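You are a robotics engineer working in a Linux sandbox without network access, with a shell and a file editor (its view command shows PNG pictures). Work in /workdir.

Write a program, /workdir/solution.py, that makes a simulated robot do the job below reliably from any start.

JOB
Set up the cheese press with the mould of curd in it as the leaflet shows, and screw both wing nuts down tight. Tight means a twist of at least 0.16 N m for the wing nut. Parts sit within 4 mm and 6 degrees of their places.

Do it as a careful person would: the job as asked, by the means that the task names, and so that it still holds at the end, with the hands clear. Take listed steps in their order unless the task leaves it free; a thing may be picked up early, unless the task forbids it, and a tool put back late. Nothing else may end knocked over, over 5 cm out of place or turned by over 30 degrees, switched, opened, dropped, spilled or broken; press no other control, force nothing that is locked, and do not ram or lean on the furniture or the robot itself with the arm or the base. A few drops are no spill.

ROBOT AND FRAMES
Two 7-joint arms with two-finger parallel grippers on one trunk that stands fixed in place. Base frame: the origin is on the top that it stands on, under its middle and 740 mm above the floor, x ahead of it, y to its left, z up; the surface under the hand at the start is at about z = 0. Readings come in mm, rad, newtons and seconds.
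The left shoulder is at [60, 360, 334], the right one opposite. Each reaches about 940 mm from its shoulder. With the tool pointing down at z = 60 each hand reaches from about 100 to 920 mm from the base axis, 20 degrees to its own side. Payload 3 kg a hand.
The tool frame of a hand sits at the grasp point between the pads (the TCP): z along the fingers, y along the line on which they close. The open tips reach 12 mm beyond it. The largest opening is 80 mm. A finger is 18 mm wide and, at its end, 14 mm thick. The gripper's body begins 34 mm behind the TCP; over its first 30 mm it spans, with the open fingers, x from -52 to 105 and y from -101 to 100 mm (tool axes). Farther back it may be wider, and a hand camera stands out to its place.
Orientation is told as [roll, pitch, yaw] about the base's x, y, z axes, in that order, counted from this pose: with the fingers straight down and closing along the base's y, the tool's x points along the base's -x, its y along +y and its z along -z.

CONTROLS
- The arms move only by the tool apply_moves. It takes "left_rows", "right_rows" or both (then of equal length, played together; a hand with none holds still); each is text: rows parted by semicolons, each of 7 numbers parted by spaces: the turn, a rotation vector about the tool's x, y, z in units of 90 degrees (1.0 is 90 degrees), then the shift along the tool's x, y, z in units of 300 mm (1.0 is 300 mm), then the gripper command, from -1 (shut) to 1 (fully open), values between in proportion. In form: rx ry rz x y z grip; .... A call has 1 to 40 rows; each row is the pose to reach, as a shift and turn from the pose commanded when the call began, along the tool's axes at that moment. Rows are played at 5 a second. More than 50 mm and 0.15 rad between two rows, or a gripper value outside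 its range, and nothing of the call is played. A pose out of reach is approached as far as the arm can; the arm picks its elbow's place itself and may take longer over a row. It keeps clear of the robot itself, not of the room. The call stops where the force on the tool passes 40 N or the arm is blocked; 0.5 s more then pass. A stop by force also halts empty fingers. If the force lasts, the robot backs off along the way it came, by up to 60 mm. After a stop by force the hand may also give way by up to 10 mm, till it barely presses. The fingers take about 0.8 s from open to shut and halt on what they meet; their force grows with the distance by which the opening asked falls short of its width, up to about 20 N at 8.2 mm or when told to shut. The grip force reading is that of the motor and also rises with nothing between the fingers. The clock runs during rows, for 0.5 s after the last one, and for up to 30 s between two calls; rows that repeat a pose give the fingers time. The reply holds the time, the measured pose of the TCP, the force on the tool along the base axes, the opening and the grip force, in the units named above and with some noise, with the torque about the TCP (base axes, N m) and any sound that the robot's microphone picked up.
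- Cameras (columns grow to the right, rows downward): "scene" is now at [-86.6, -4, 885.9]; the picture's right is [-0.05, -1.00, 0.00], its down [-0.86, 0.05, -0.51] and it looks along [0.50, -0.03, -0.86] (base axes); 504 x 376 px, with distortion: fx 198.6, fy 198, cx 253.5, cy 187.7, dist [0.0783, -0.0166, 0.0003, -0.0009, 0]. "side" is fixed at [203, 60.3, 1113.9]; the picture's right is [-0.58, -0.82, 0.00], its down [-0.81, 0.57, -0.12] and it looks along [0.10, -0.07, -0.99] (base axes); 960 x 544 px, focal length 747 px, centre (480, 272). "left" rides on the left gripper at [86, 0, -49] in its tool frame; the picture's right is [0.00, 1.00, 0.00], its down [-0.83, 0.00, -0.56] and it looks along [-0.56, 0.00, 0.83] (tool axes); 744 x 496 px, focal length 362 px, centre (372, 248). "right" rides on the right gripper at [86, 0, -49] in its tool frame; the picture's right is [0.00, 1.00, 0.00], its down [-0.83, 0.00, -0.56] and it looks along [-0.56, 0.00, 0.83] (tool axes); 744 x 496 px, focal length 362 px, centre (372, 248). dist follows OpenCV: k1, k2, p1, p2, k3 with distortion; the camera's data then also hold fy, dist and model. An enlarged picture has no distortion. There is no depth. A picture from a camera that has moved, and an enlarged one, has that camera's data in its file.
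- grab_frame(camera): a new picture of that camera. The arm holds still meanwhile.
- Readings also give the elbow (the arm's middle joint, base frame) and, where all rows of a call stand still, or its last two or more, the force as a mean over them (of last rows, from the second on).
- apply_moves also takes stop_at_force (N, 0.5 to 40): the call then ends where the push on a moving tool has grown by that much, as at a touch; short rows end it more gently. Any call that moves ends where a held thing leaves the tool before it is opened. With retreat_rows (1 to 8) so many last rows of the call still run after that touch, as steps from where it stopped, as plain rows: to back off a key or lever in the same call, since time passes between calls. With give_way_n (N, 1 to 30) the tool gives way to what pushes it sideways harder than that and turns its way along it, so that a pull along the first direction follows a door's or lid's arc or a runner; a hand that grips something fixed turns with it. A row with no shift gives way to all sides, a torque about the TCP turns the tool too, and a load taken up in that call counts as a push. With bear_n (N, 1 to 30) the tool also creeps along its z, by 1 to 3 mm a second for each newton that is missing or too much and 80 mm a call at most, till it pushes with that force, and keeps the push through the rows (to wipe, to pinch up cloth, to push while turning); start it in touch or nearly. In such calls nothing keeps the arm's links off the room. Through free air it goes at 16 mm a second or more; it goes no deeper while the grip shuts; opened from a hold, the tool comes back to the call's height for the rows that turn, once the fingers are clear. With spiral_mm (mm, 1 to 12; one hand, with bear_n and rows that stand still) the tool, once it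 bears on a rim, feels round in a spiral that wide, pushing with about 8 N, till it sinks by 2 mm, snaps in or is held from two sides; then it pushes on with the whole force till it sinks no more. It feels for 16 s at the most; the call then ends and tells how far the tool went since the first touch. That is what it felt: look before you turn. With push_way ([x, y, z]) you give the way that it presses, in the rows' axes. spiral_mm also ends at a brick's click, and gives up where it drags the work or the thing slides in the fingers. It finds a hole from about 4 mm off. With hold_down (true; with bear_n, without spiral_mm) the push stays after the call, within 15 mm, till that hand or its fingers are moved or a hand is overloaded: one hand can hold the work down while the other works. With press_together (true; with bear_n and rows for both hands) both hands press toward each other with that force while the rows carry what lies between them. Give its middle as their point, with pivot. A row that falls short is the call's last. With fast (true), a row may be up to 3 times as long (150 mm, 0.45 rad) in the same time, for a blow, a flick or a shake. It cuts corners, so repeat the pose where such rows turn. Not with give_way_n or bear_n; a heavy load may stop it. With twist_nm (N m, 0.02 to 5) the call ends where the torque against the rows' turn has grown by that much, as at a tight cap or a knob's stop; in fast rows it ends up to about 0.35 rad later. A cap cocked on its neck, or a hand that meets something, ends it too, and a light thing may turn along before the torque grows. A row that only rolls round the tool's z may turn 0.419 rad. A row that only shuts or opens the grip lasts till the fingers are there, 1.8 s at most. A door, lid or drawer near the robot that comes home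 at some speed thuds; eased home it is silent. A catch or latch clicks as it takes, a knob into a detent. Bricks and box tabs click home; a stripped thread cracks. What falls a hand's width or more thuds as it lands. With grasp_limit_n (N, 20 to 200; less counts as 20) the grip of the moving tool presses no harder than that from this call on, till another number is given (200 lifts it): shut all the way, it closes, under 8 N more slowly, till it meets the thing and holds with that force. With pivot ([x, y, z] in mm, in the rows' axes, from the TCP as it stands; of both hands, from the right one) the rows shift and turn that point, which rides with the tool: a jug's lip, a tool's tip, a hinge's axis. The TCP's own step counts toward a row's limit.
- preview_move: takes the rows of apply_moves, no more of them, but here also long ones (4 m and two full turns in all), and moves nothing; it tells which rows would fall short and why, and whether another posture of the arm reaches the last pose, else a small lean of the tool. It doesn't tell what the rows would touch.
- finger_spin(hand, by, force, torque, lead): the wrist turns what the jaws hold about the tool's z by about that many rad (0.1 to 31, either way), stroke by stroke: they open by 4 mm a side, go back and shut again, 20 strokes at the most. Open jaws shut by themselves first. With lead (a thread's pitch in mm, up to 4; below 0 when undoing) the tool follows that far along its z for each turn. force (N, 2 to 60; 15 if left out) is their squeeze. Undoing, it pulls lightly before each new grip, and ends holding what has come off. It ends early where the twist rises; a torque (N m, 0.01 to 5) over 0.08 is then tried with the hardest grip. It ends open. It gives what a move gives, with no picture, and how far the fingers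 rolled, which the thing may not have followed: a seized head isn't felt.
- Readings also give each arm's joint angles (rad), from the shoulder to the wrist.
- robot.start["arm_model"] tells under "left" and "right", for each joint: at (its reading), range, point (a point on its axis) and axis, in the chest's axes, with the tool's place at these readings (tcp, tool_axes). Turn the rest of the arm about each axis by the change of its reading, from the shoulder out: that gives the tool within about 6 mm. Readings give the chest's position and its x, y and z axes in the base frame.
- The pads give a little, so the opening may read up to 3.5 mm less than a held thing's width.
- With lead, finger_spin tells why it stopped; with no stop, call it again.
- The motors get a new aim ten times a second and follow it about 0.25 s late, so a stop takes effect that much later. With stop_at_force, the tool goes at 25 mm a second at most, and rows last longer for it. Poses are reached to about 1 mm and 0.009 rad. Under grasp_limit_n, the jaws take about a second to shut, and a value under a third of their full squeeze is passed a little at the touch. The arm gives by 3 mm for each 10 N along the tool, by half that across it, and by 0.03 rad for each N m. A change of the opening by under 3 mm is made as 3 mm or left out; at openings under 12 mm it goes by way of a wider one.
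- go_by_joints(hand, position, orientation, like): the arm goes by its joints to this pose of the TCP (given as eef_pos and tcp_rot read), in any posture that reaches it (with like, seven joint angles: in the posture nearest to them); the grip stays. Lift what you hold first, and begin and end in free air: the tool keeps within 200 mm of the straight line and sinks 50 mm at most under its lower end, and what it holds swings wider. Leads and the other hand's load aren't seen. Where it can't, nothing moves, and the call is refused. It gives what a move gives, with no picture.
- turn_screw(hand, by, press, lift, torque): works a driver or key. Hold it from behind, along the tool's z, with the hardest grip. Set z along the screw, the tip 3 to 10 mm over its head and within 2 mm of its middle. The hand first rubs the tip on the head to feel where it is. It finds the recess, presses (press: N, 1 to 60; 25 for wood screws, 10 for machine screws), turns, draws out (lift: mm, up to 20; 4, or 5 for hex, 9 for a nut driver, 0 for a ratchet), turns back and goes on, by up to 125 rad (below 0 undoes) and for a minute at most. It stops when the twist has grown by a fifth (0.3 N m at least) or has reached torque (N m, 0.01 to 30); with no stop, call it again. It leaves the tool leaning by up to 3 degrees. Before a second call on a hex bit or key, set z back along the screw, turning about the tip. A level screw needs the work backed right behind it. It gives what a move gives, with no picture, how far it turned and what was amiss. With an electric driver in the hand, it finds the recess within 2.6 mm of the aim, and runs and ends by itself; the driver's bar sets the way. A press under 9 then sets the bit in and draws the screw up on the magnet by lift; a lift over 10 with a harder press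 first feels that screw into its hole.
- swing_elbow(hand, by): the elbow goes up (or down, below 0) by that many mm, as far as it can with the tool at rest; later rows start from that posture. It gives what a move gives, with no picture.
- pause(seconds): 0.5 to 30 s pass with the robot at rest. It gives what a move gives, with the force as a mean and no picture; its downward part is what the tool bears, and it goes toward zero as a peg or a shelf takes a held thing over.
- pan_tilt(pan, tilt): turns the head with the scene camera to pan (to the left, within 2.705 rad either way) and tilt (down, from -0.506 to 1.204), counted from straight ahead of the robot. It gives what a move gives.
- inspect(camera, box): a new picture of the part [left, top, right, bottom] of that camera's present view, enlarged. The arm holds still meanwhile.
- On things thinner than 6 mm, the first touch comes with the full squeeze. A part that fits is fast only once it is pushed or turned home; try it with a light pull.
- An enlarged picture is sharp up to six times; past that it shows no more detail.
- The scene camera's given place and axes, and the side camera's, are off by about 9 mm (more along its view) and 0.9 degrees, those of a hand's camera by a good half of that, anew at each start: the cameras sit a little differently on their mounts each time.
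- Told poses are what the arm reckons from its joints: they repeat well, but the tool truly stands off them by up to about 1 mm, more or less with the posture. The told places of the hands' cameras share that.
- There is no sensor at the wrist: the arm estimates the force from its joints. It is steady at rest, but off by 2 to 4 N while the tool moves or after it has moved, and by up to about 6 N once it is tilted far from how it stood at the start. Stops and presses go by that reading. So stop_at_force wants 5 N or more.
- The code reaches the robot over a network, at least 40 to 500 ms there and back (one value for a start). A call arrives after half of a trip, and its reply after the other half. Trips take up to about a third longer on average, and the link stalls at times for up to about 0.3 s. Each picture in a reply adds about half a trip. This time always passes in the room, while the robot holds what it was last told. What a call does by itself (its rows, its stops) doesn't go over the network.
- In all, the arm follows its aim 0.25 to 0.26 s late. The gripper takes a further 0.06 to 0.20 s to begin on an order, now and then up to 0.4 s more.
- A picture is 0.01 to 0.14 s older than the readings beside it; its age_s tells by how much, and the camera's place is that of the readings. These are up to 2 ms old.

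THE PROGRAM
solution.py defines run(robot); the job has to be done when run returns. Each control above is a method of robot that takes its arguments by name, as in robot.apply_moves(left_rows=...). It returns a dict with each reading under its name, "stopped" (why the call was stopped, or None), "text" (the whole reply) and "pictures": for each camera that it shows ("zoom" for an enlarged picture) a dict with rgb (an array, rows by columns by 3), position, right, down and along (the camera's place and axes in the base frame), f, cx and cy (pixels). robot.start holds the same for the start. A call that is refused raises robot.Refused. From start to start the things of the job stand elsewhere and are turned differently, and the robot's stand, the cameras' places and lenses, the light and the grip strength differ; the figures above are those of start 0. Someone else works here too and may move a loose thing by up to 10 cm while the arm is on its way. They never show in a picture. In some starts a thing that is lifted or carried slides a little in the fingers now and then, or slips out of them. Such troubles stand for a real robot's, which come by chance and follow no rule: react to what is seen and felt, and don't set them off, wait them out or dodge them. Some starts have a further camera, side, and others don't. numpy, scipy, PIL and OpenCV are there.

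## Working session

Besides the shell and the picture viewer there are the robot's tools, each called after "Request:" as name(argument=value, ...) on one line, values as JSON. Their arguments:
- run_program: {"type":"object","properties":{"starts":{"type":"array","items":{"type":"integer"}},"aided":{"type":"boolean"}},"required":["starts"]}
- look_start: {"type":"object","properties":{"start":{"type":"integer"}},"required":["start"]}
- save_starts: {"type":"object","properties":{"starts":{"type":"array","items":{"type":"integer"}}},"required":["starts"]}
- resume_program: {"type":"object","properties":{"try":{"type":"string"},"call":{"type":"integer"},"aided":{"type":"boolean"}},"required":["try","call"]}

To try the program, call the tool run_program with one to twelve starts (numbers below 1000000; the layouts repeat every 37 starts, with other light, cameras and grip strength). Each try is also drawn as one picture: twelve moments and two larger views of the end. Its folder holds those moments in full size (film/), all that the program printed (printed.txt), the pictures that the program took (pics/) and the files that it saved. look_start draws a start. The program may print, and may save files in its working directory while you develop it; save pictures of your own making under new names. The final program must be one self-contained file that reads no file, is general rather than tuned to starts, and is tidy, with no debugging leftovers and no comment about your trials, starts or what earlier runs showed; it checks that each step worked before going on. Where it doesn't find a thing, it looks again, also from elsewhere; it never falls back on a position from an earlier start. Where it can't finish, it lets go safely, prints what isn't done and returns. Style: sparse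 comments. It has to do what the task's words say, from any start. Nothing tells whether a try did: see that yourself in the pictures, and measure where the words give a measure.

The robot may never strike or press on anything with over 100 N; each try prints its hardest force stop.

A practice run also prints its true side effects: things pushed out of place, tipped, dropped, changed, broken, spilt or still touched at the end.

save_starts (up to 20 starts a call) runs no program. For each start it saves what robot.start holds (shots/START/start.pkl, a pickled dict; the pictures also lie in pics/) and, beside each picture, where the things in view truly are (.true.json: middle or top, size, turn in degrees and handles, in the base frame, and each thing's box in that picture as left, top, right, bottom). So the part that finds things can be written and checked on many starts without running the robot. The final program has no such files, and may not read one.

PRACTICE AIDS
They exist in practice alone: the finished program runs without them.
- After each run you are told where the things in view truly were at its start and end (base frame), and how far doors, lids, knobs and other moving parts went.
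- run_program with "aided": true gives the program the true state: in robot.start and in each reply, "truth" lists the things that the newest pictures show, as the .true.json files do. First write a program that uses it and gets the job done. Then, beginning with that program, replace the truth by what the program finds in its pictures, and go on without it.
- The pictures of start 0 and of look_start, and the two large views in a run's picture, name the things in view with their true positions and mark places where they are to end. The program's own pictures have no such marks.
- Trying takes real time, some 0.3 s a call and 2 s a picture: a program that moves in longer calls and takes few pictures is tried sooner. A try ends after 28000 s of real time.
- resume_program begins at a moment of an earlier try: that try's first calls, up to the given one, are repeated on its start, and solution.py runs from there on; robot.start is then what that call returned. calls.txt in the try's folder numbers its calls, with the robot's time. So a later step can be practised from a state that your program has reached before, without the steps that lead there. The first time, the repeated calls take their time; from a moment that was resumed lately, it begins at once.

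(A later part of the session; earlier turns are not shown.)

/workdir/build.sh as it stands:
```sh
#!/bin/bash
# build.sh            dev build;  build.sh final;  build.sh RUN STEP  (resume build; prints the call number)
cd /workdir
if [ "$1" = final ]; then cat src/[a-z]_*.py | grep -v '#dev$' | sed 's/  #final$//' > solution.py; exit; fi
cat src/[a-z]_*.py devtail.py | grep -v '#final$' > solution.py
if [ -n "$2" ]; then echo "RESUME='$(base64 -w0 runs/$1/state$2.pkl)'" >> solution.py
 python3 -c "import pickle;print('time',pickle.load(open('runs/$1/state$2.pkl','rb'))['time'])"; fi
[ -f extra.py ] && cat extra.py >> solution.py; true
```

```bash
cd /workdir; cat src/c_parts.py src/f_room.py
```

```text
# ------------------------------------------------------------------- parts

UPRIGHT, ON_SIDE = np.eye(3), turn(EX * PI / 2)


class Grasp:
    """A tool pose on a part, the opening at which the pads meet it, and the opening to come and go with.

    Where room is short the hand comes shifted or askew, and the closing fingers draw the part into place.
    """

    def __init__(self, T, width, ajar, cost, final, entry=None, wide=None, rough=False):
        self.T, self.width, self.ajar, self.cost, self.final = T, width, ajar, cost, final
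        self.inside, self.rough = ajar < width, rough
        self.entry, self.wide = T if entry is None else entry, min(wide or ajar, 80)

    def holds_at(self, opening):
        return opening > 2.5 if self.rough else abs(opening - self.width) < 3.7

    def purchase(self, held):
        """How much of the pads lies on a part that is given in the tool's axes."""
        pad = np.mgrid[-8:9:2, 0:1, -7:12:2].reshape(3, -1).T + EY * (self.width / 2 + 14 * self.inside)
        return (held.distance(np.vstack([pad, pad * (1, -1, 1)])) < 2).sum()


def shifted(holds, shift):
    return [Grasp(g.T, g.width, g.ajar, g.cost + 1.5, g.final, g.T @ pose(EY * side), g.ajar + 2 * shift)
            for g in holds for side in (shift, -shift)]


def askew(holds, height):
    """Grasps that swing a lying roll round a point on its axis."""
    pivot = pose(EZ * height)
    swings = [pivot @ spin(EX, angle) @ inv(pivot) for angle in (0.4, -0.4)]
    return [Grasp(g.T, g.width, g.ajar, g.cost + 1.5, g.final, S @ g.T, g.ajar + 7) for g in holds for S in swings]


def grasps(at, width, ajar, pitches=(0,), backs=(0,), cost=0.0, frame=np.eye(4), final=True):
    """Grasps that close along y with the pads' middle at a point, pitched (degrees) and drawn back (mm).

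    A final grasp is one with which the part may be put into the press.
    """
    return [Grasp(frame @ pose(at, turn(EY * np.radians(pitch)) @ DOWN) @ pose((0, 0, -3 - back)), width, ajar,
                  cost + min(max(pitch / 50, -pitch / 35), 1.2) + back / 15, final and -52 < pitch < 72)
            for pitch in pitches for back in backs]


def end_grasps(length, ajar, backs):
    """Grasps that close along the axis of a part that lies on its side."""
    frame = pose((0, 0, length / 2)) @ spin(EX, PI / 2)
    return grasps((0, 0, 0), length, ajar, (0, 7.5), backs, 1, frame, False)


class Part(Model):
    """A kind of loose part: its shape and colour, how it may lie, and how it may be held."""

    def __init__(self, name, colour, solids, holds=(), turns=24, flips=False, rests=(UPRIGHT,), raised=0, tilt=0.1,
                 stays_level=False, play=1.6):
        super().__init__(solids)
        self.name, self.colour, self.rests, self.raised, self.tilt = name, colour, rests, raised, tilt
        self.holds, self.stays_level = sorted(holds, key=lambda grasp: grasp.cost), stays_level
        self.round, self.play = turns > 2, play
        self.turns = np.array([spin(EZ, 2 * PI * k / turns) for k in range(turns)])
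        self.flip = pose((0, 0, self.height), turn(EX * PI)) if flips else None
        self.alike = np.vstack([self.turns, self.flip @ self.turns]) if flips else self.turns
        half = (self.high - self.low) / 2
        count = 1 if half[0] < 3 * half[1] else 7
        centres = self.middle + np.outer(np.linspace(-1, 1, count), EX) * (half[0] - half[0] / count)
        self.cover = np.column_stack([centres, np.full(count, cdist(self.corners, centres).min(1).max())])
        points = np.random.default_rng(0).uniform(self.low, self.high, (2000, 3))
        self.body = points[self.distance(points) < 0][:90]
        self.level = self.body[:, 2].mean() + raised

    def apart(self, A, B):
        """How far any point of the part has to go from one pose to another that looks the same."""
        if self.round:
            ends = np.outer((self.middle[2] - self.reach, self.middle[2] + self.reach), EZ)
        else:
            ends = self.corners
        return norm(spread(A @ self.alike, ends) - apply(B, ends)).max(1).min()

    def nearest_alike(self, T, near, spins=False):
        """Of the poses at which the part looks as it does at T, the one nearest to another pose."""
        if not (self.round or spins):
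            return min(T @ self.alike, key=lambda option: gap(option, near)[1])
        if self.flip is not None and T[:3, 2] @ near[:3, 2] < 0:
            T = T @ self.flip
        return pose(T[:3, 3], swing(near[:3, 2], T[:3, 2]) @ near[:3, :3])


SWEEP, FREE_RUN, PITCH = 4.3, 24, 1.5
ROD_AT, ROD_TOP, THREAD_LENGTH, BASE_TOP, MAT_TOP = 95, 245, 30, 30.5, 12
LEANS = (0, 15, -15, 30, -25, 42, 51, 58)
STEEP = (-40, -50, -60, 66, 78, 90)


def bar(half_width, z0, z1, bore):
    return [box(-113, 113, -half_width, half_width, z0, z1, [(x, 0, bore) for x in (-ROD_AT, ROD_AT)])]


MAT = Part("mat", "mat", [box(-154.5, 154.5, -419.6, 419.6, 1.4, 10.6)], turns=2, tilt=1e-4)
FRAME = Part("frame", "red wood", [box(-120, 120, -75, 75, 1, 28.7), Cylinder(71.5, 28.7, 35.3, 67)]
             + [Cylinder(4.9, 28.7, ROD_TOP - 0.8, at=(x, 0)) for x in (-ROD_AT, ROD_AT)], turns=2, tilt=0.02)
THREAD = Model([Cylinder(4, -0.01, 0), Cylinder(5, -29.6, -2.3)])
DISH = Part("whey dish", "blue", [Cylinder(65.9, 0.8, 23.2, 62.1), Cylinder(62.2, 0.8, 5.7)],
            [g for y in (-64, 64) for g in grasps((0, y, 18.5), 4, 20, LEANS, (0, 4))], stays_level=True)
DRAIN = Part("drain plate", "white", [Cylinder(60.5, 0.5, 7.7), Cylinder(54.5, 7.7, 21.5, 50.9)],
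             grasps((0, 0, 19), 73.6, 58) + grasps((0, 0, 20), 73.6, 58, LEANS[1:6], (3,), 0.5), stays_level=True)
MOULD = Part("mould", "curd or white", [Cylinder(50.1, 0.4, 84.6, 46.7), Cylinder(46.8, 0.4, 63)],
             grasps((0, 0, 77), 65.8, 48) + grasps((0, 0, 78), 65.8, 48, LEANS[1:6], (1,), 0.5), stays_level=True)
FOLLOWER = Part("follower", "green", [Cylinder(46, 0.6, 9.7), Cylinder(24.4, 9.7, 27.4, 20.8)],
                grasps((0, 0, 21), 48.4, 57, LEANS + (62,), (0, 4, 8)))
PUSHER = Part("pusher", "pale wood", [Cylinder(20, 0.9, 54.1)],
              grasps((0, 0, 36), 39.8, 56, LEANS + STEEP) + grasps((0, 0, 42), 39.8, 56, LEANS + STEEP, (0, 7), 0.3)
              + end_grasps(55, 70, (0,)),
              flips=True, rests=(UPRIGHT, ON_SIDE))


def bar_holds(z, width, backs):
    """Grasps toward one end of a bar, so that the camera sees the hole there; and some in its middle."""
    spots = [(-14, 28, 0), (-10, 40, 0.2), (-19, 16, 0.4), (-26, 4, 0.8), (-30, -10, 1), (-34, 28, 0.6),
             (-42, 14, 1.2), (-48, 0, 1.8), (-52, 28, 1.8)]
    holds = [g for x, pitch, cost in spots for g in grasps((x, 0, z), width, width + 14, (pitch,), backs, cost)]
    holds += grasps((0, 0, z), width, width + 14, LEANS[:4], backs, final=False)
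    return holds + shifted(holds, 13)


def spring_holds():
    """By one end, round the middle, or end to end."""
    middle = grasps((0, 0, 16), 19, 34, (-70, -58, -45, 70, 80, 90), (6,), 0.3, final=False)
    middle += grasps((0, 0, 16), 19, 34, (-45, -39), (10,), 0.8, final=False)
    end = grasps((0, 0, 19), 19, 34, LEANS + STEEP) + grasps((0, 0, 25), 19, 34, LEANS + STEEP, (0, 6), 0.3)
    end += grasps((0, 0, 24.5), 19, 34, (53, 56), (8,), 0.5)
    return end + end_grasps(32, 46, (2, 5, 8)) + middle + askew(middle, 16)


def nut_holds():
    """By the wings' tips, by one wing, or by the two faces of the hub."""
    tips = grasps((0, 0, 15.5), 49.5, 64, range(-170, 181, 10), (2, 4, 6, 9),
                  frame=spin(EZ, PI / 2), final=False)
    wing = [g for x in (-17, 17) for g in grasps((x, 0, 19), 4.3, 20, LEANS, (4,), 0.7, final=False)]
    faces = [g for side in (PI / 2, -PI / 2) for g in grasps(
        (0, 0, 0), 12, 26, range(-40, 41, 10), (3, 8, 13.5), 1, pose((0, 0, 6)) @ spin(EX, side), False)]
    return grasps((0, 0, 17), 49.5, 64, frame=spin(EZ, PI / 2)) + tips + wing + faces + shifted(faces, 12)


WOODEN_BAR = Part("wooden bar", "pale wood", bar(20, 0.3, 17.7, 5.7), bar_holds(13, 40, (0,)),
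                  turns=2, flips=True, raised=7, tilt=0.05)
METAL_BAR = Part("metal bar", "steel", bar(14.1, 0.4, 7.6, 5.9), bar_holds(4, 28, (2, 8)),
                 turns=2, flips=True, raised=7, tilt=0.05)
WASHER = Part("washer", "black", [Cylinder(11.9, 0.5, 6.5, 5.5)], grasps((0, 0, 3.5), 24, 38, LEANS, (3, 7.5)),
              flips=True, raised=6, tilt=0.05, play=1.0)
SPRING = Part("spring", "red", [Coil(8.05, 1.47, [(-3.25, 1.45), (-2.25, 4.6), (2.25, 27.4), (3.25, 30.55)])],
              spring_holds(), flips=True, rests=(UPRIGHT, ON_SIDE))
WING = [(9, 2.7), (13.5, 2.7), (24.8, 11.8), (24.8, 21.6), (18.6, 23.8), (9, 12)]
NUT = Part("wing nut", "brass", [Cylinder(9.5, 0.5, 11.5, 5.3)]
           + [Prism(WING, -2.15, 2.15, frame=spin(EZ, angle) @ spin(EX, PI / 2)) for angle in (0, PI)],
           nut_holds(),
           turns=2, rests=(UPRIGHT, turn(EX * PI), turn(EX * 2.4), *[turn(EY * a) @ ON_SIDE for a in (0, 0.37, -0.37)]))

# The leaflet's order: each part, its place along the frame, and how far above its foot the next one sits.
STEPS = [(DISH, 0, 5.5), (DRAIN, 0, 8), (MOULD, 0, 55), (FOLLOWER, 0, 10), (PUSHER, 0, 55), (WOODEN_BAR, 0, 18),
         (WASHER, ROD_AT, 7), (WASHER, -ROD_AT, 7), (SPRING, ROD_AT, 32), (SPRING, -ROD_AT, 32), (METAL_BAR, 0, 8),
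         (WASHER, ROD_AT, 7), (WASHER, -ROD_AT, 7), (NUT, ROD_AT, 0), (NUT, -ROD_AT, 0)]
TIGHTENING = (14, 13, 14, 13)


# ---------------------------------------------------------------- the room

def block(*bounds, at=np.eye(4)):
    return Thing(Model([box(*bounds)]), at)


def robot_stand(arms):
    """The arms' feet and the camera mast between them."""
    stand = [Thing(Model([Cylinder(62, 0, 170), Cylinder(60, 0, 800, at=(-10, 0))]))]
    foot = Model([Cylinder(84, 0, 185), box(-155, 20, -95, 95, 0, 120)])
    return stand + [Thing(foot, pose(arm.chain.shoulder * (1, 1, 0))) for arm in arms]


def leaflet(views, mat):
    """The leaflet's board, which leans back behind the mat."""
    slope = mat.T @ pose((MAT.high[0] + 3, 0, 0), turn(EY * 0.42))
    along = np.arange(-900, 900, 5.0)
    points = np.stack(np.meshgrid([15], along, np.arange(20, 90, 10), indexing="ij"), -1)[0]
    white = share("white or steel", apply(slope, points), views).mean(1)
    middle = along[np.argmax(ndimage.uniform_filter1d(white, 88))]
    return block(0, 120, middle - 245, middle + 245, -20, 345, at=slope)


def rests_under(parts):
    """The blocks under the bars and the rail under the washers."""
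    raised = [thing for thing in parts if thing.model.raised and thing.low[2] > MAT_TOP + 5]
    found = [block(x - 8, x + 8, -25, 25, MAT_TOP, MAT_TOP + 10, at=pose(thing.middle * (1, 1, 0), level(thing.T)))
             for thing in raised if thing.model is not WASHER for x in (-50, 50)]
    for a, b in itertools.combinations([thing.middle * (1, 1, 0) for thing in raised if thing.model is WASHER], 2):
        if norm(b - a) < 60:
            found.append(block(-7.5, 7.5, -22, norm(b - a) + 22, MAT_TOP, MAT_TOP + 8, at=pose(a, axes(EZ, b - a))))
    return found


def level(T):
    return turn(EZ * np.arctan2(T[1, 0], T[0, 0]))


# Where the left camera stands and looks (x, y) during a survey, and its roll; mirrored on the right.
SURVEY = [((250, 60, 450), (330, 60), -0.5), ((400, 170, 440), (340, 230), -1.2), ((320, 310, 450), (330, 310), 0),
          ((400, 470, 440), (330, 400), 1.2), ((260, 550, 450), (330, 520), 0.4)]
BY_SIZE = (MOULD, DISH, DRAIN, FOLLOWER, WOODEN_BAR, METAL_BAR, PUSHER, WASHER, SPRING, NUT)


class Room:
    """The robot, the furniture, the loose parts, and the press with what is stacked in it."""

    def __init__(self, robot):
        self.robot, self.readings = robot, robot.start
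        self.arms = [Arm(self, side) for side in ("left", "right")]
        self.stand = robot_stand(self.arms)
        self.furniture = [block(130, 900, -900, 900, -50, 262), block(650, 900, -900, 900, 0, 900)]
        self.mat = self.frame = None
        self.loose, self.stacked = [], []
        self.shifts = itertools.cycle([(0, 0, 0), (40, 50, 30), (-30, -40, 60)])

    def press(self):
        return [self.frame] + [thing.carried(self.frame.T) for thing in self.stacked] if self.frame else []

    def things(self, without=None):
        return [thing for thing in self.loose if thing is not without] + self.press()

    def fixtures(self, without=None):
        return self.stand + self.furniture + self.things(without)

    def obstacles(self, arm, without=None, parked=False):
        return self.fixtures(without) + [arm.other.body(self.parking(arm.other) if parked else None)]

    def parking(self, arm):
        """The posture in which an arm waits. Close to the press it faces that, so that its shoulder bulges less."""
        way = (self.frame.middle - arm.chain.shoulder)[:2] if self.frame else (1000, 0)
        return np.r_[np.arctan2(way[1], way[0]) * np.clip((335 - norm(way)) / 40, 0, 0.8), PARKED[1:]]

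    def is_parked(self, arm):
        return abs(arm.q - self.parking(arm)).max() < 0.3

    def park(self, arm):
        if not self.is_parked(arm):
            self.travel(arm, self.parking(arm))

    def travel(self, arm, goal):
        arm.travel(goal, self.obstacles(arm))

    def draw_back(self):
        for arm in self.arms:
            x, y, z = arm.T[:3, 3]
            arm.move(pose((min(x, 470), y, max(z, 390)), arm.T[:3, :3]), speed=120)

    def view_from(self, arm, eye, at, roll):
        camera = pose(eye, axes(np.subtract(at, eye), turn(EZ * roll) @ EX))
        _, _, q = arm.best_leg(np.array([[camera @ inv(arm.camera.mount)]]), np.zeros(1), self.obstacles(arm))
        if q is None or arm.clearance(q[None], self.obstacles(arm), arm.riders())[0] < 15:
            return []
        with suppress(Setback):
            self.travel(arm, q)
        return [arm.look()]

    def survey(self):
        """Pictures of the whole table, each time from other places."""
        views, shift = [], next(self.shifts)
        for arm in self.arms:
            self.park(arm.other)
            arm.grip(80)
            side = np.sign(arm.chain.shoulder[1])
            stretch = (1, side + (side * self.mat.middle[1] > 0) * self.mat.middle[1] / 550 if self.mat else side, 1)
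            for eye, at, roll in SURVEY:
                views += self.view_from(arm, np.add(eye, shift) * stretch, np.r_[at, 0] * stretch, side * roll)
        return views

    def take_in(self):
        """Calibrates the cameras on the mat and the larger parts, and maps the table."""
        self.draw_back()
        views, cameras = self.survey(), [arm.camera for arm in self.arms]
        marks = [Thing(MAT, pose(mat.middle * (1, 1, 0), level(mat.T @ spin(EZ, PI * (mat.T[0, 0] < 0)))))
                 for mat in find(MAT, views, None, doubt=5)]
        if not marks:
            raise Setback("the mat wasn't found")
        for camera in cameras:
            camera.balance(views, marks[0])
        board = leaflet(views, marks[0])
        for part in (FRAME, DISH, DRAIN, FOLLOWER, WOODEN_BAR):
            marks += find(part, views, marks[0], others=marks[1:], avoid=self.stand + [board], doubt=4)
        for doubt in (8, 2):
            marks = calibrate(cameras, views, marks, doubt)
        self.mat = marks[0]
        self.find_frame(views)
        self.furniture = [block(-400, 1000, -1200, 1200, -50, 0), board,
                          block(-155, 155, -420, 420, -10, MAT_TOP, at=self.mat.T),
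                          block(365, 900, -1200, 1200, 0, 1100, at=self.mat.T)]
        self.list_parts(views, [step[0] for step in STEPS])
        self.furniture += rests_under(self.loose)

    def find_frame(self, views):
        found = find(FRAME, views, self.mat, avoid=self.stand)
        if not found:
            raise Setback("the frame wasn't found")
        self.set_frame(found[0].T)

    def set_frame(self, T):
        if self.frame and T[:3, 0] @ self.frame.T[:3, 0] < 0:
            T = T @ spin(EZ, PI)
        self.frame = Thing(FRAME, T)

    def find(self, part, views, count=1, near=None, without=None):
        return find(part, views, self.mat, count, near, self.things(without), self.stand + self.furniture[1:2])

    def list_parts(self, views, wanted):
        self.loose = []
        for part in BY_SIZE:
            if part in wanted:
                self.loose += self.find(part, views, wanted.count(part))
```

```bash
cd /workdir; cat src/g_plan.py; cat devtail.py; cat pt.sh lg.sh
```

```text
# ---------------------------------------------------------------- planning

class Seat:
    """Where a part goes, in the frame's axes, and what guides it there."""

    def __init__(self, index, stacked):
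        self.index, (self.part, self.x, _) = index, STEPS[index]
        below = [k for k in range(index) if STEPS[k][1] in (0, self.x) or not self.x]
        self.z = stacked[below[-1]].T[2, 3] + STEPS[below[-1]][2] if below else BASE_TOP
        self.rods = [self.x] if self.x else [] if self.part.round else [-ROD_AT, ROD_AT]
        if self.rods:
            self.marks = [Thing(THREAD, pose((x, 0, ROD_TOP))) for x in self.rods]
            self.guide = Thing(Model(self.marks))
            self.entry = ROD_TOP - self.z
        else:
            self.guide = stacked[-1] if stacked else Thing(Model(FRAME.solids[1:2]))
            self.marks = [self.guide]
            self.entry = self.guide.high[2] + 0.6 - self.z
        off = self.guide.middle[:2]
        self.T = pose((self.x, 0, self.z) if self.rods else (*off - unit(off) * min(norm(off), 0.7), self.z))


class Way:
    """A grasp with a straight approach to it, and the posture in which that begins."""

    def __init__(self, cost=np.inf, arm=None, grasp=None, leg=None, q=None):
        self.cost, self.arm, self.grasp, self.leg, self.q = cost, arm, grasp, leg, q

    @property
    def bottom(self):
        return self.leg[np.argmin(self.leg[:, 2, 3].round(3))]


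def near_pose(G):
    """A pose just over a grasp, from which the way to it keeps to the plane between the pads."""
    return moved(G, 35 * unit(EZ - G[:3, 1] * G[2, 1]))


def pick_leg(G, rise):
    """The way down to a grasp, from a pose that lies so far off the near one."""
    near = near_pose(G)
    return hops([moved(near, rise), near], 3) + hops([near, G], 2) + [G]


def pick_legs(G):
    """Ways to a grasp: partly along the tool, straight down, and in from either side."""
    rises = [45 * unit(EZ - G[:3, 2]), 50 * EZ] + [20 * EZ + y * G[:3, 1] for y in (-50, 50)]
    return [pick_leg(G, rise) for rise in rises]


def sights(top, mark, mount, window):
    """Two poses to either side of a tool pose, from which a mark shows within some angles below the camera's axis."""
    camera, across = top @ mount, top[:3, 1]
    ahead, sight = np.cross(across, EZ), mark - camera[:3, 3]
    slopes = np.tan(np.clip(np.arctan2(camera[:3, 2] @ ahead, -camera[2, 2]) + np.array(window), -1, 1))
    shift = sight @ ahead - np.clip(sight @ ahead, *-sight[2] * slopes)
    return [moved(top, ahead * shift + across * y) for y in (46, -46)]


def windows(part, grasp, mount):
    """Where in the picture the seat should show: first of all above a wide part that would hide it."""
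    corners = apply(inv(grasp.T @ mount), part.corners)
    rim = np.arctan2(corners[:, 1], corners[:, 2]).min()
    return [np.clip((rim - 0.2, rim - 0.05), -0.45, 0.2)] * part.stays_level + [(-0.3, 0.2)]


def place_leg(G, height, marks, mount, window):
    """Two poses to look at each mark from, the pose over the seat, and the way down; three poses make each hop."""
    top = moved(G, EZ * height)
    stops = [T for k, mark in enumerate(marks) for T in sights(top, mark, mount, window)[::1 - 2 * k]]
    return hops(stops + [top], 3) + hops([top, G], 7) + [G]


def squared_up(thing):
    """The pose to grasp a part by. One that can roll is taken as if it had rolled until it lay level."""
    part, T = thing.model, thing.T
    level = pose(T[:3, 3], level_axes(T))
    if part is NUT and abs(T[2, 2]) < 0.7:
        level = NUT.nearest_alike(level @ spin(EZ, PI / 2), T)
        return level if gap(level, T)[1] < 0.42 else T
    return level if part.round and abs(T[2, 2]) < 0.999 else T


def grasp_poses(thing, T, roll=0.45):
    """The tool poses, pointing more or less down, that stand to a thing as T does; and their costs."""
    G = squared_up(thing) @ thing.model.alike @ T
    G = G[(G[:, 2, 2] < -0.3) & (abs(G[:, 2, 1]) < roll)]
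    return G, 1.5 * (1 + G[:, 2, 2]) + 2 * abs(G[:, 2, 1]) + 0.4 * np.maximum(-G[:, 2, 0], 0)


def finger_ends(poses, opening):
    corners = itertools.product((-9, 9), (-opening / 2, opening / 2), [12])
    return spread(poses, np.array(list(corners), float))


def skims(thing, G):
    """Whether a grasp has to catch a wing's tip that lies on the ground."""
    return (thing.model is NUT and abs(thing.T[2, 0]) > 0.12) & (abs(G[..., :3, 1] @ thing.T[:3, 0]) > 0.8)


def rough_holds(thing):
    """Pinches from above at any heading. They serve only to carry a small part to a better place."""
    body, found = apply(thing.T, thing.model.body), []
    for floor in {thing.low[2] + 2.5, max(thing.low[2], MAT_TOP) + 2.5}:
        upper = body[body[:, 2] > floor + 1]
        if len(upper) < len(body) / 5:
            continue
        for yaw, pitch in itertools.product(np.arange(24) * PI / 12, (0, 0.4, -0.4, 0.75, -0.7)):
            R = turn(EZ * yaw) @ turn(EY * pitch) @ DOWN
            across = (thing.corners() - upper.mean(0)) @ R[:, 1]
            G = pose(upper.mean(0) + R[:, 1] * (across.min() + across.max()) / 2, R) @ pose(-EZ * 4)
            G = moved(G, EZ * max(floor - finger_ends(G, 0)[:, 2].min(), 0))
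            width, cost = np.ptp(across), abs(pitch) + np.ptp(across) / 30 + 2 * (1 - len(upper) / len(body))
            found.append(Grasp(inv(squared_up(thing)) @ G, width, width + 11, cost, False, rough=True))
    return sorted(found, key=lambda grasp: grasp.cost)


class Planner:
    def __init__(self, room):
        self.room, self.tried = room, []

    def choose(self, arm, grasp, opening, poses, costs, legs_to, without, near=()):
        """The best way to one of some tool poses on which the arm keeps clear of all but one thing."""
        if not len(poses):
            return Way()
        obstacles = self.room.obstacles(arm, without, parked=True)
        near = obstacles + list(near)
        spare = np.minimum(hand_clearance(near, np.array(poses), opening),
                           hand_clearance(obstacles, np.array(poses), grasp.width))
        failed = np.zeros(len(poses))
        for other, G in self.tried:
            failed += (other is arm) & (abs(np.array(poses) - G)[:, :3] < (0.2, 0.2, 0.2, 10)).all((1, 2))
        options = [(leg, costs[k] + 2 * failed[k] + 0.3 * min(rank, 2), spare[k])
                   for k in np.flatnonzero((spare > 0) & (failed < 2)) for rank, leg in enumerate(legs_to(poses[k]))]
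        if not options:
            return Way()
        legs, costs, spare = (np.array(column) for column in zip(*options))
        spare = np.minimum(spare, hand_clearance(near, legs[:, :-1], opening).min(1))
        legs, costs = legs[spare > 0], (costs + 0.4 * np.maximum(1 - spare / 6, 0))[spare > 0]
        cost, index, q = arm.best_leg(legs, costs, obstacles)
        return Way() if q is None else Way(cost, arm, grasp, legs[index], q)

    def pick(self, arm, grasp, thing, without):
        room = self.room
        inside = (abs(apply(room.frame.back, thing.middle)[:2]) < FRAME.high[:2]).all()
        rise = EZ * max(room.frame.high[2] - thing.low[2], 55)
        legs_to = (lambda G: [pick_leg(G, rise)]) if inside else pick_legs
        poses, costs = grasp_poses(thing, grasp.entry, 0.45 if gap(grasp.entry, grasp.T)[1] < 0.1 else 0.2)
        ends = finger_ends(poses, grasp.wide)
        flat = np.ptp(ground(room.mat, ends), axis=1) == 0
        deep = ends[..., 2].min(1) < apply(thing.T, EZ * 15)[2] - 6.3
        fit_for_it = ~skims(thing, poses) | grasp.rough | flat & deep & (poses[:, 2, 2] < -0.9)
        return self.choose(arm, grasp, grasp.wide, poses[fit_for_it], costs[fit_for_it], legs_to, without, [thing])

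    def place(self, arm, grasp, seat, without=None):
        part, frame = seat.part, self.room.frame.T
        drops = np.arange(0, min(seat.entry - 6, 40), 8) if part is WASHER else [seat.entry * (part is NUT)]
        options = list(itertools.product(drops, DISH.turns if part is NUT else part.turns))
        poses = [frame @ moved(seat.T, EZ * drop) @ S @ grasp.T for drop, S in options]
        marks = [apply(frame, mark.middle) for mark in seat.marks]

        def legs_to(G):
            height, mount = frame[2, 3] + ROD_TOP + 28 - (G @ inv(grasp.T))[2, 3], arm.camera.mount
            sweep = [G @ spin(EZ, angle) for angle in np.linspace(0, SWEEP + 0.2, 13)[1:] if part is NUT]
            return [place_leg(G, height, marks, mount, window) + sweep for window in windows(part, grasp, mount)]

        return self.choose(arm, grasp, grasp.ajar, poses, [drop / 20 * (part is WASHER) for drop, _ in options],
                           legs_to, without)

    def visit(self, seat):
        """The best way for either empty hand to a seat."""
        holds = [grasp for grasp in seat.part.holds if grasp.final]
        for grasp in holds:
            way = min((self.place(arm, grasp, seat) for arm in self.room.arms), key=lambda way: way.cost)
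            if way.arm:
                return way
        raise Setback(f"no hand gets to the seat of the {seat.part.name}")

    def put_down(self, arm, grasp, stopovers, without=None):
        """The best way to one of some resting poses; a wing nut may be let go leaning."""
        poses, costs = [], []
        for thing, cost in stopovers:
            part = thing.model
            may_lean = part is NUT and not grasp.rough and (thing.T[2, 2] > 0.9 or abs(grasp.T[0, 1]) > 0.9)
            for lean in (0, 0.2, -0.2, 0.4, -0.4) if may_lean else (0,):
                R = turn(thing.T[:3, :3] @ grasp.T[:3, 1] * lean) @ thing.T[:3, :3]
                leaning = Thing(part, set_down(part, R, thing.middle[None], self.room.mat)[0])
                leaning = leaning.carried(pose(EZ * 5 * (part is WASHER)))
                for G, own in zip(*grasp_poses(leaning, grasp.T, 0.08)):
                    poses.append(G)
                    costs.append(cost + own + 3 * abs(lean))
        return self.choose(arm, grasp, grasp.ajar, poses, costs, lambda G: pick_legs(G)[:1], without)

    def stopovers(self, part, rests, near):
        """Resting poses on free, flat ground on the mat or close beside it, and their costs."""
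        room, radius = self.room, min(part.reach, 65)
        things = room.things() + room.stand + room.furniture[1:2] + room.furniture[3:]
        spots = apply(room.mat.T, np.mgrid[-120:121:20, -500:501:20, 0:1].reshape(3, -1).T)
        rim = ground(room.mat, spots[:, None] + heading(np.arange(8) * PI / 4) * (radius + 25))
        spots[:, 2] = rim.max(1) + 3
        reach = np.min([abs(norm((spots - arm.chain.shoulder)[:, :2]) - 430) for arm in room.arms], 0)
        spare = clearance(things, spots[:, None], radius, 120)
        cost = (120 - spare + 0.4 * reach + 0.1 * norm(spots - near) + 6 * (MAT_TOP - rim.min(1))) / 100
        cost[(spare < 15) | (np.ptp(rim, axis=1) > 0)] = np.inf
        found = []
        for _ in range(8):
            best = np.argmin(cost)
            for rest in rests if np.isfinite(cost[best]) else []:
                yaws = 1 if rest is UPRIGHT and part.round else 6 if rest is UPRIGHT or part.round else 12
                for R in turn(np.outer(np.arange(yaws) * PI / 6, EZ)) @ rest:
                    thing = Thing(part, set_down(part, R, spots[best][None], room.mat)[0])
                    if (clearance(things, apply(thing.T, part.cover[:, :3])[None], part.cover[:, 3]) > 0
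                            and np.ptp(ground(room.mat, thing.corners())) == 0):
                        found.append((thing, cost[best]))
            cost[norm(spots - spots[best]) < 130] = np.inf
        return found

    def transfer(self, things, destination, without, enough=0, holds=None):
        """The cheapest way to take one of the things with a grasp that also suits its destination."""
        best = (np.inf, None, None)
        for grasp, thing in itertools.product(holds or things[0].model.holds, things):
            for arm in sorted(self.room.arms, key=lambda arm: norm(arm.chain.shoulder - thing.middle)):
                if enough < best[0] > grasp.cost + 1.5 and destination.may_suit(arm, grasp):
                    there = self.pick(arm, grasp, thing, without or thing)
                    if grasp.cost + there.cost + 0.5 < best[0]:
                        cost = grasp.cost + there.cost + destination.cost(arm, grasp)
                        best = min(best, (cost, thing, there), key=lambda option: option[0])
        return best

    def staging(self, part, rest, near, goals, without):
        """The stopovers, in one attitude, from which a part can go on to any of some destinations."""
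        good = []
        for thing, cost in self.stopovers(part, [rest], near):
            for goal in goals if len(good) < 14 else []:
                onward = self.transfer([thing], goal, without, enough=20)[0]
                if np.isfinite(onward):
                    good.append((thing, cost + onward / 3))
                    break
        return Destination(lambda arm, grasp: self.put_down(arm, grasp, good, without), good)

    def next_move(self, things, seat):
        """Which part to take and how; and the stopovers for it, unless it can go straight into the press.

        Failing that it is stood upright, failing that laid on its side, and failing that moved as it lies.
        """
        part, without = seat.part, things[0] if len(things) == 1 else None
        halfway = (things[0].middle + apply(self.room.frame.T, seat.T[:3, 3] * (1, 1, 0))) / 2
        goals = [Destination(lambda arm, grasp: self.place(arm, grasp, seat, without))]
        stages = [(None, things, None), (UPRIGHT, things, None)]
        if len(part.rests) > 1:
            stages += [(ON_SIDE, things, None)] + [(thing.T[:3, :3], [thing], rough_holds(thing)) for thing in things]
        for rest, some, holds in stages:
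            if rest is not None:
                goals.append(self.staging(part, rest, halfway, goals[:3], without))
            _, thing, way = self.transfer(some, goals[-1], None, holds=holds)
            if thing:
                return thing, way, goals[-1].stopovers
        raise Setback(f"no arm can take the {part.name} where it lies")


class Destination:
    """The seat or a set of stopovers, with the cost of getting there for each arm and grasp."""

    def __init__(self, way, stopovers=None):
        self.way, self.stopovers, self.known = way, stopovers, {}

    def may_suit(self, arm, grasp):
        return (grasp.final or self.stopovers is not None) and self.known.get((arm, grasp), 0) < np.inf

    def cost(self, arm, grasp):
        if (arm, grasp) not in self.known:
            self.known[arm, grasp] = self.way(arm, grasp).cost
        return self.known[arm, grasp]


# ---- dev only
import pickle,base64,time as _time
np.set_printoptions(suppress=True,precision=2,linewidth=220)
DEV={'n':0,'t':0,'snap':0,'text':0}
RESUME=None
def _f(a): return f'{a:.2f}' if isinstance(a,(float,np.floating)) else (str(np.r_[a[:3],np.degrees(a[3:])]) if isinstance(a,np.ndarray) and a.shape==(6,) else str(a))
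def log(*a):
    if DEV.get('stdout'): return print(f"[{DEV['t']:.0f}]",*map(_f,a),flush=True)
    with open('log.txt','a') as f: print(f"[{DEV['t']:.0f}]",*map(_f,a),file=f)
def dev_predict(arm,steps):
    q=DEV['q0']=arm.q
    for T in steps: q=arm.chain.follow(q,T)[0]
    DEV['q']=q
def dev_call(arm,control,args,reply):
    DEV['t']=reply['time']
    if control=='apply_moves' and not reply.get('stopped') and abs(arm.q-DEV['q']).max()>.05: log('  drift',arm.side,DEV['q0'],'->',DEV['q'],'got',arm.q)
    if control=='go_by_joints' and abs(arm.q-arm.chain.from_reading(args['like'])).max()>.05: log('  posture',arm.side,arm.chain.from_reading(args['like']),'got',arm.q)
    if "short" in reply["text"] or "clear" in reply["text"]: log("  TEXT",[l[:200] for l in reply["text"].split("\n") if "short" in l or "clear" in l])
    if reply.get('stopped'):
        log('  stop',control,reply['stopped'].split('): ')[-1][:50],np.array(reply[arm.side+'_wrist_force']),*([] if 'force' in reply['stopped'] else [arm.q]))
    for l in reply['text'].split('\n'):
        if any(w in l.lower() for w in('sound','heard','thud','crack','click')): log('  SOUND',l[:120])
def dev_snap(name,view,thing,*a,others=()):
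    DEV['snap']+=1; im=view.rgb.copy(); uv=edge_points(thing.model,thing.T,view,others,(0.35*thing.model.reach**.62+.3)/1.5)[0]
    for p in uv: cv2.circle(im,tuple((p*16).astype(int)),20,(255,0,255),-1,cv2.LINE_AA,4)
    cv2.putText(im,f"{DEV['snap']} {name}",(5,24),0,.8,(255,255,0),2); cv2.imwrite(f"s{DEV['snap']:03d}.jpg",im[...,::-1])
    log(f"  s{DEV['snap']}",name,f'{thing.support:.2f}/{thing.count}',*a)
PARTS={p.name:p for p in BY_SIZE}
def dev_state(job):
    r=job.room; pk=lambda L:[(t.model.name,t.T) for t in L]
    st=dict(start={k:v for k,v in r.robot.start.items() if k not in('pictures','truth')},pics={a.side:{**r.robot.start['pictures'][a.side],'rgb':None} for a in r.arms},
        arms=[(a.camera.told,a.camera.mount,a.camera.tint,a.aim,a.jaws) for a in r.arms],mat=r.mat.T,frame=r.frame.T,loose=pk(r.loose),stacked=pk(r.stacked),
        furniture=[(np.c_[t.model.low,t.model.high].ravel(),t.T) for t in r.furniture],time=DEV['t'],wound=job.wound,rounds=job.rounds)
    pickle.dump(st,open(f'state{job.progress}.pkl','wb')); log('=== STEP',job.progress,STEPS[min(len(r.stacked),14)][0].name)
def dev_job(robot):
    if RESUME is None: return Job(robot)
    st=pickle.loads(base64.b64decode(RESUME))
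    class R:
        start={**st['start'],**robot.start,'pictures':{k:{**v,'rgb':np.zeros((496,744,3),np.uint8)} for k,v in st['pics'].items()}}
        def __getattr__(s,k): return getattr(robot,k)
    job=Job(R()); r=job.room
    for a,v in zip(r.arms,st['arms']): a.camera.told,a.camera.mount,a.camera.tint,a.aim,a.jaws=v
    r.mat,r.frame=Thing(MAT,st['mat']),Thing(FRAME,st['frame']); r.loose,r.stacked=([Thing(PARTS[n],T) for n,T in st[k]] for k in('loose','stacked'))
    r.furniture=[block(*b,at=T) for b,T in st['furniture']]; DEV['t']=st['time']; job.wound=st.get('wound',job.wound); job.rounds=st.get('rounds',0); return job
def dev_hook(*a): pass
#!/bin/bash
# offline planner test on two cores
a=(); b=(); i=0; for n in "$@"; do if ((i++%2)); then b+=($n); else a+=($n); fi; done
cd /workdir; (OMP_NUM_THREADS=1 python3 /tmp/p.py ${a[@]} > /tmp/p1.out 2>&1 & OMP_NUM_THREADS=1 python3 /tmp/p.py ${b[@]} > /tmp/p2.out 2>&1; wait)
sort -n /tmp/p1.out /tmp/p2.out | python3 -c "
import sys,re
for l in sys.stdin:
    p=l.strip().split(' | '); print(p[0],' | '.join(x for x in p[1:] if 'R' in x or 'FAIL' in x or x.count('~')>1 or '[' in x or 'unseen' in x or any(float(v)>2.2 for v in re.findall(r'[lr>](\d\.\d)',x))),p[-1].split()[-1] if len(p)>1 else '')"
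#!/bin/bash
# lg.sh RUN : setbacks and outcome of each start of a run
for d in /workdir/runs/$1_start*; do echo "## $(basename $d) $(tail -1 $d/calls.txt | cut -d' ' -f1-3) | $(tail -2 $d/printed.txt | tr '\n' ' ' | cut -c1-150)"
awk '/=== STEP/{s=$4} /SETBACK|SOUND|TEXT|put down|listed|no touch|] entry [1-9]|stroke.*twist 0.[2-9]/{print "  " s, substr($0,1,170)}' $d/log.txt | head -${2:-24}; done
```

```bash
cd /workdir; cp -r src /tmp/src_ctx10; grep -n "STEP 8" -A48 runs/048_start105/log.txt | cut -c1-170; ./build.sh final; awk 'length>120{print FILENAME": "FNR": "length}' solution.py; wc -l solution.py; ./build.sh
```

```text
164:[685] === STEP 8 spring
165-[696]   posture left [ 0.12  0.17  0.34 -2.48  0.03  2.13  0.15] got [ 0.19  0.16  0.27 -2.48  0.05  2.13  0.13]
166-[696]   s85 locate 0.53/270 0.48
167-[699]   s86 locate 0.59/264 0.55
168-[699]   s87 search 0.59/264 0.55
169-[702]   s88 locate 0.62/267 0.56
170-[708]   drift left [ 0.19  0.17  0.27 -2.48  0.05  2.13  0.13] -> [ 0.2   0.26  0.26 -2.51  0.02  2.25  0.15] got [ 0.13  0.27  0.32 -2.52 -0.    2.25  0.16]
171-[708]   s89 locate 0.53/248 0.49
172-[711] pick spring left [365.26 528.85  28.03] tilt 0.00 pitch 30.00
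173-[714] opening 18.90 19
174-[718]   s90 hold 0.48/211 0.48 [ 0.27 -0.73 -0.19 -0.2  -0.35 -0.12]
175-[718] purchase 130 134
176-[720]   s91 press 0.56/417 [-0.72  0.03 -0.    0.    0.   -0.15]
177-[725]   s92 hold 0.51/209 0.51 [-0.31  0.31 -0.16 -0.05 -0.14 -0.01]
178-[725]   s93 guide 0.67/402 [-0.04  0.7  -0.25 -0.   -0.   -0.  ]
179-[729]   s94 hold 0.48/210 0.48 [-0.04 -0.02 -0.01  0.01 -0.09  0.01]
180-[734] entry 0 [0. 0. 0.] -8.09 False
181-[734]   s95 hold 0.48/209 0.48 [-0.05  0.01  0.09  0.02  0.14  0.01]
182-[739] height spring -3.39 entry 56.49 drop 0.00
183-[748]   s96 seated 0.50/355 0.39 [ -0.2   -1.3   -0.42   0.04  -0.27 177.4 ]
184-[748] === STEP 9 spring
185-[755]   route right 4 2.20 direct 2.10
186-[762]   s97 locate 0.62/260 0.50
187-[762]   s98 search 0.62/260 0.51
188-[765]   s99 locate 0.63/263 0.49
189-[769]   s100 locate 0.56/259 0.47
190-[769]   s101 search 0.56/256 0.48
191-[773]   not free -8.20 [('wooden bar', np.float64(-8.202050706504622))]
192-[773] SETBACK the way to the spring isn't free
193-[774]   route right 2 0.40 direct 0.30
194-[778]   s102 locate 0.57/279 0.46
195-[779]   not free 6.28 []
196-[779] SETBACK the way to the spring isn't free
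197-[779] SETBACK no arm can take the spring where it lies
198-[779]   route right 5 2.90 direct 2.10
199-[826]   posture left [ 0.53  0.07  0.   -1.83 -0.18  1.11 -0.08] got [ 0.59  0.07 -0.06 -1.83 -0.18  1.11 -0.08]
200-[846]   posture right [-0.63 -0.21  0.87 -2.07 -0.03  1.28 -0.46] got [-0.58 -0.2   0.82 -2.07 -0.03  1.28 -0.45]
201-[851]   posture right [ 0.01 -0.05 -0.38 -2.04  0.29  1.18  0.2 ] got [-0.04 -0.04 -0.33 -2.03  0.29  1.18  0.19]
202-[855] listed [('metal bar', [374.0, -41.0, 26.0]), ('washer', [309.0, -234.0, 23.0]), ('washer', [256.0, -235.0, 23.0]), ('spring', [182.0, 266.0, 16.0]), ('wing nut'
203-[869]   route right 4 2.40 direct 1.80
204-[874]   posture right [ 0.46 -0.04 -0.16 -2.01 -0.04  1.92 -0.53] got [ 0.58 -0.04 -0.29 -2.01 -0.04  1.92 -0.53]
205-[879]   s103 locate 0.59/261 0.49
206-[879]   s104 search 0.59/261 0.49
207-[882]   not free 1.07 []
208-[882] SETBACK the way to the spring isn't free
209-[884]   s105 locate 0.58/280 0.45
210-[886]   not free 6.28 []
211-[886] SETBACK the way to the spring isn't free
212-[888]   s106 locate 0.60/250 0.50
solution.py: 1027: 121
solution.py: 1162: 124
solution.py: 1190: 121
solution.py: 1239: 121
solution.py: 1278: 121
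solution.py: 1290: 122
solution.py: 1987: 128
solution.py: 2223: 127
2385 solution.py
```

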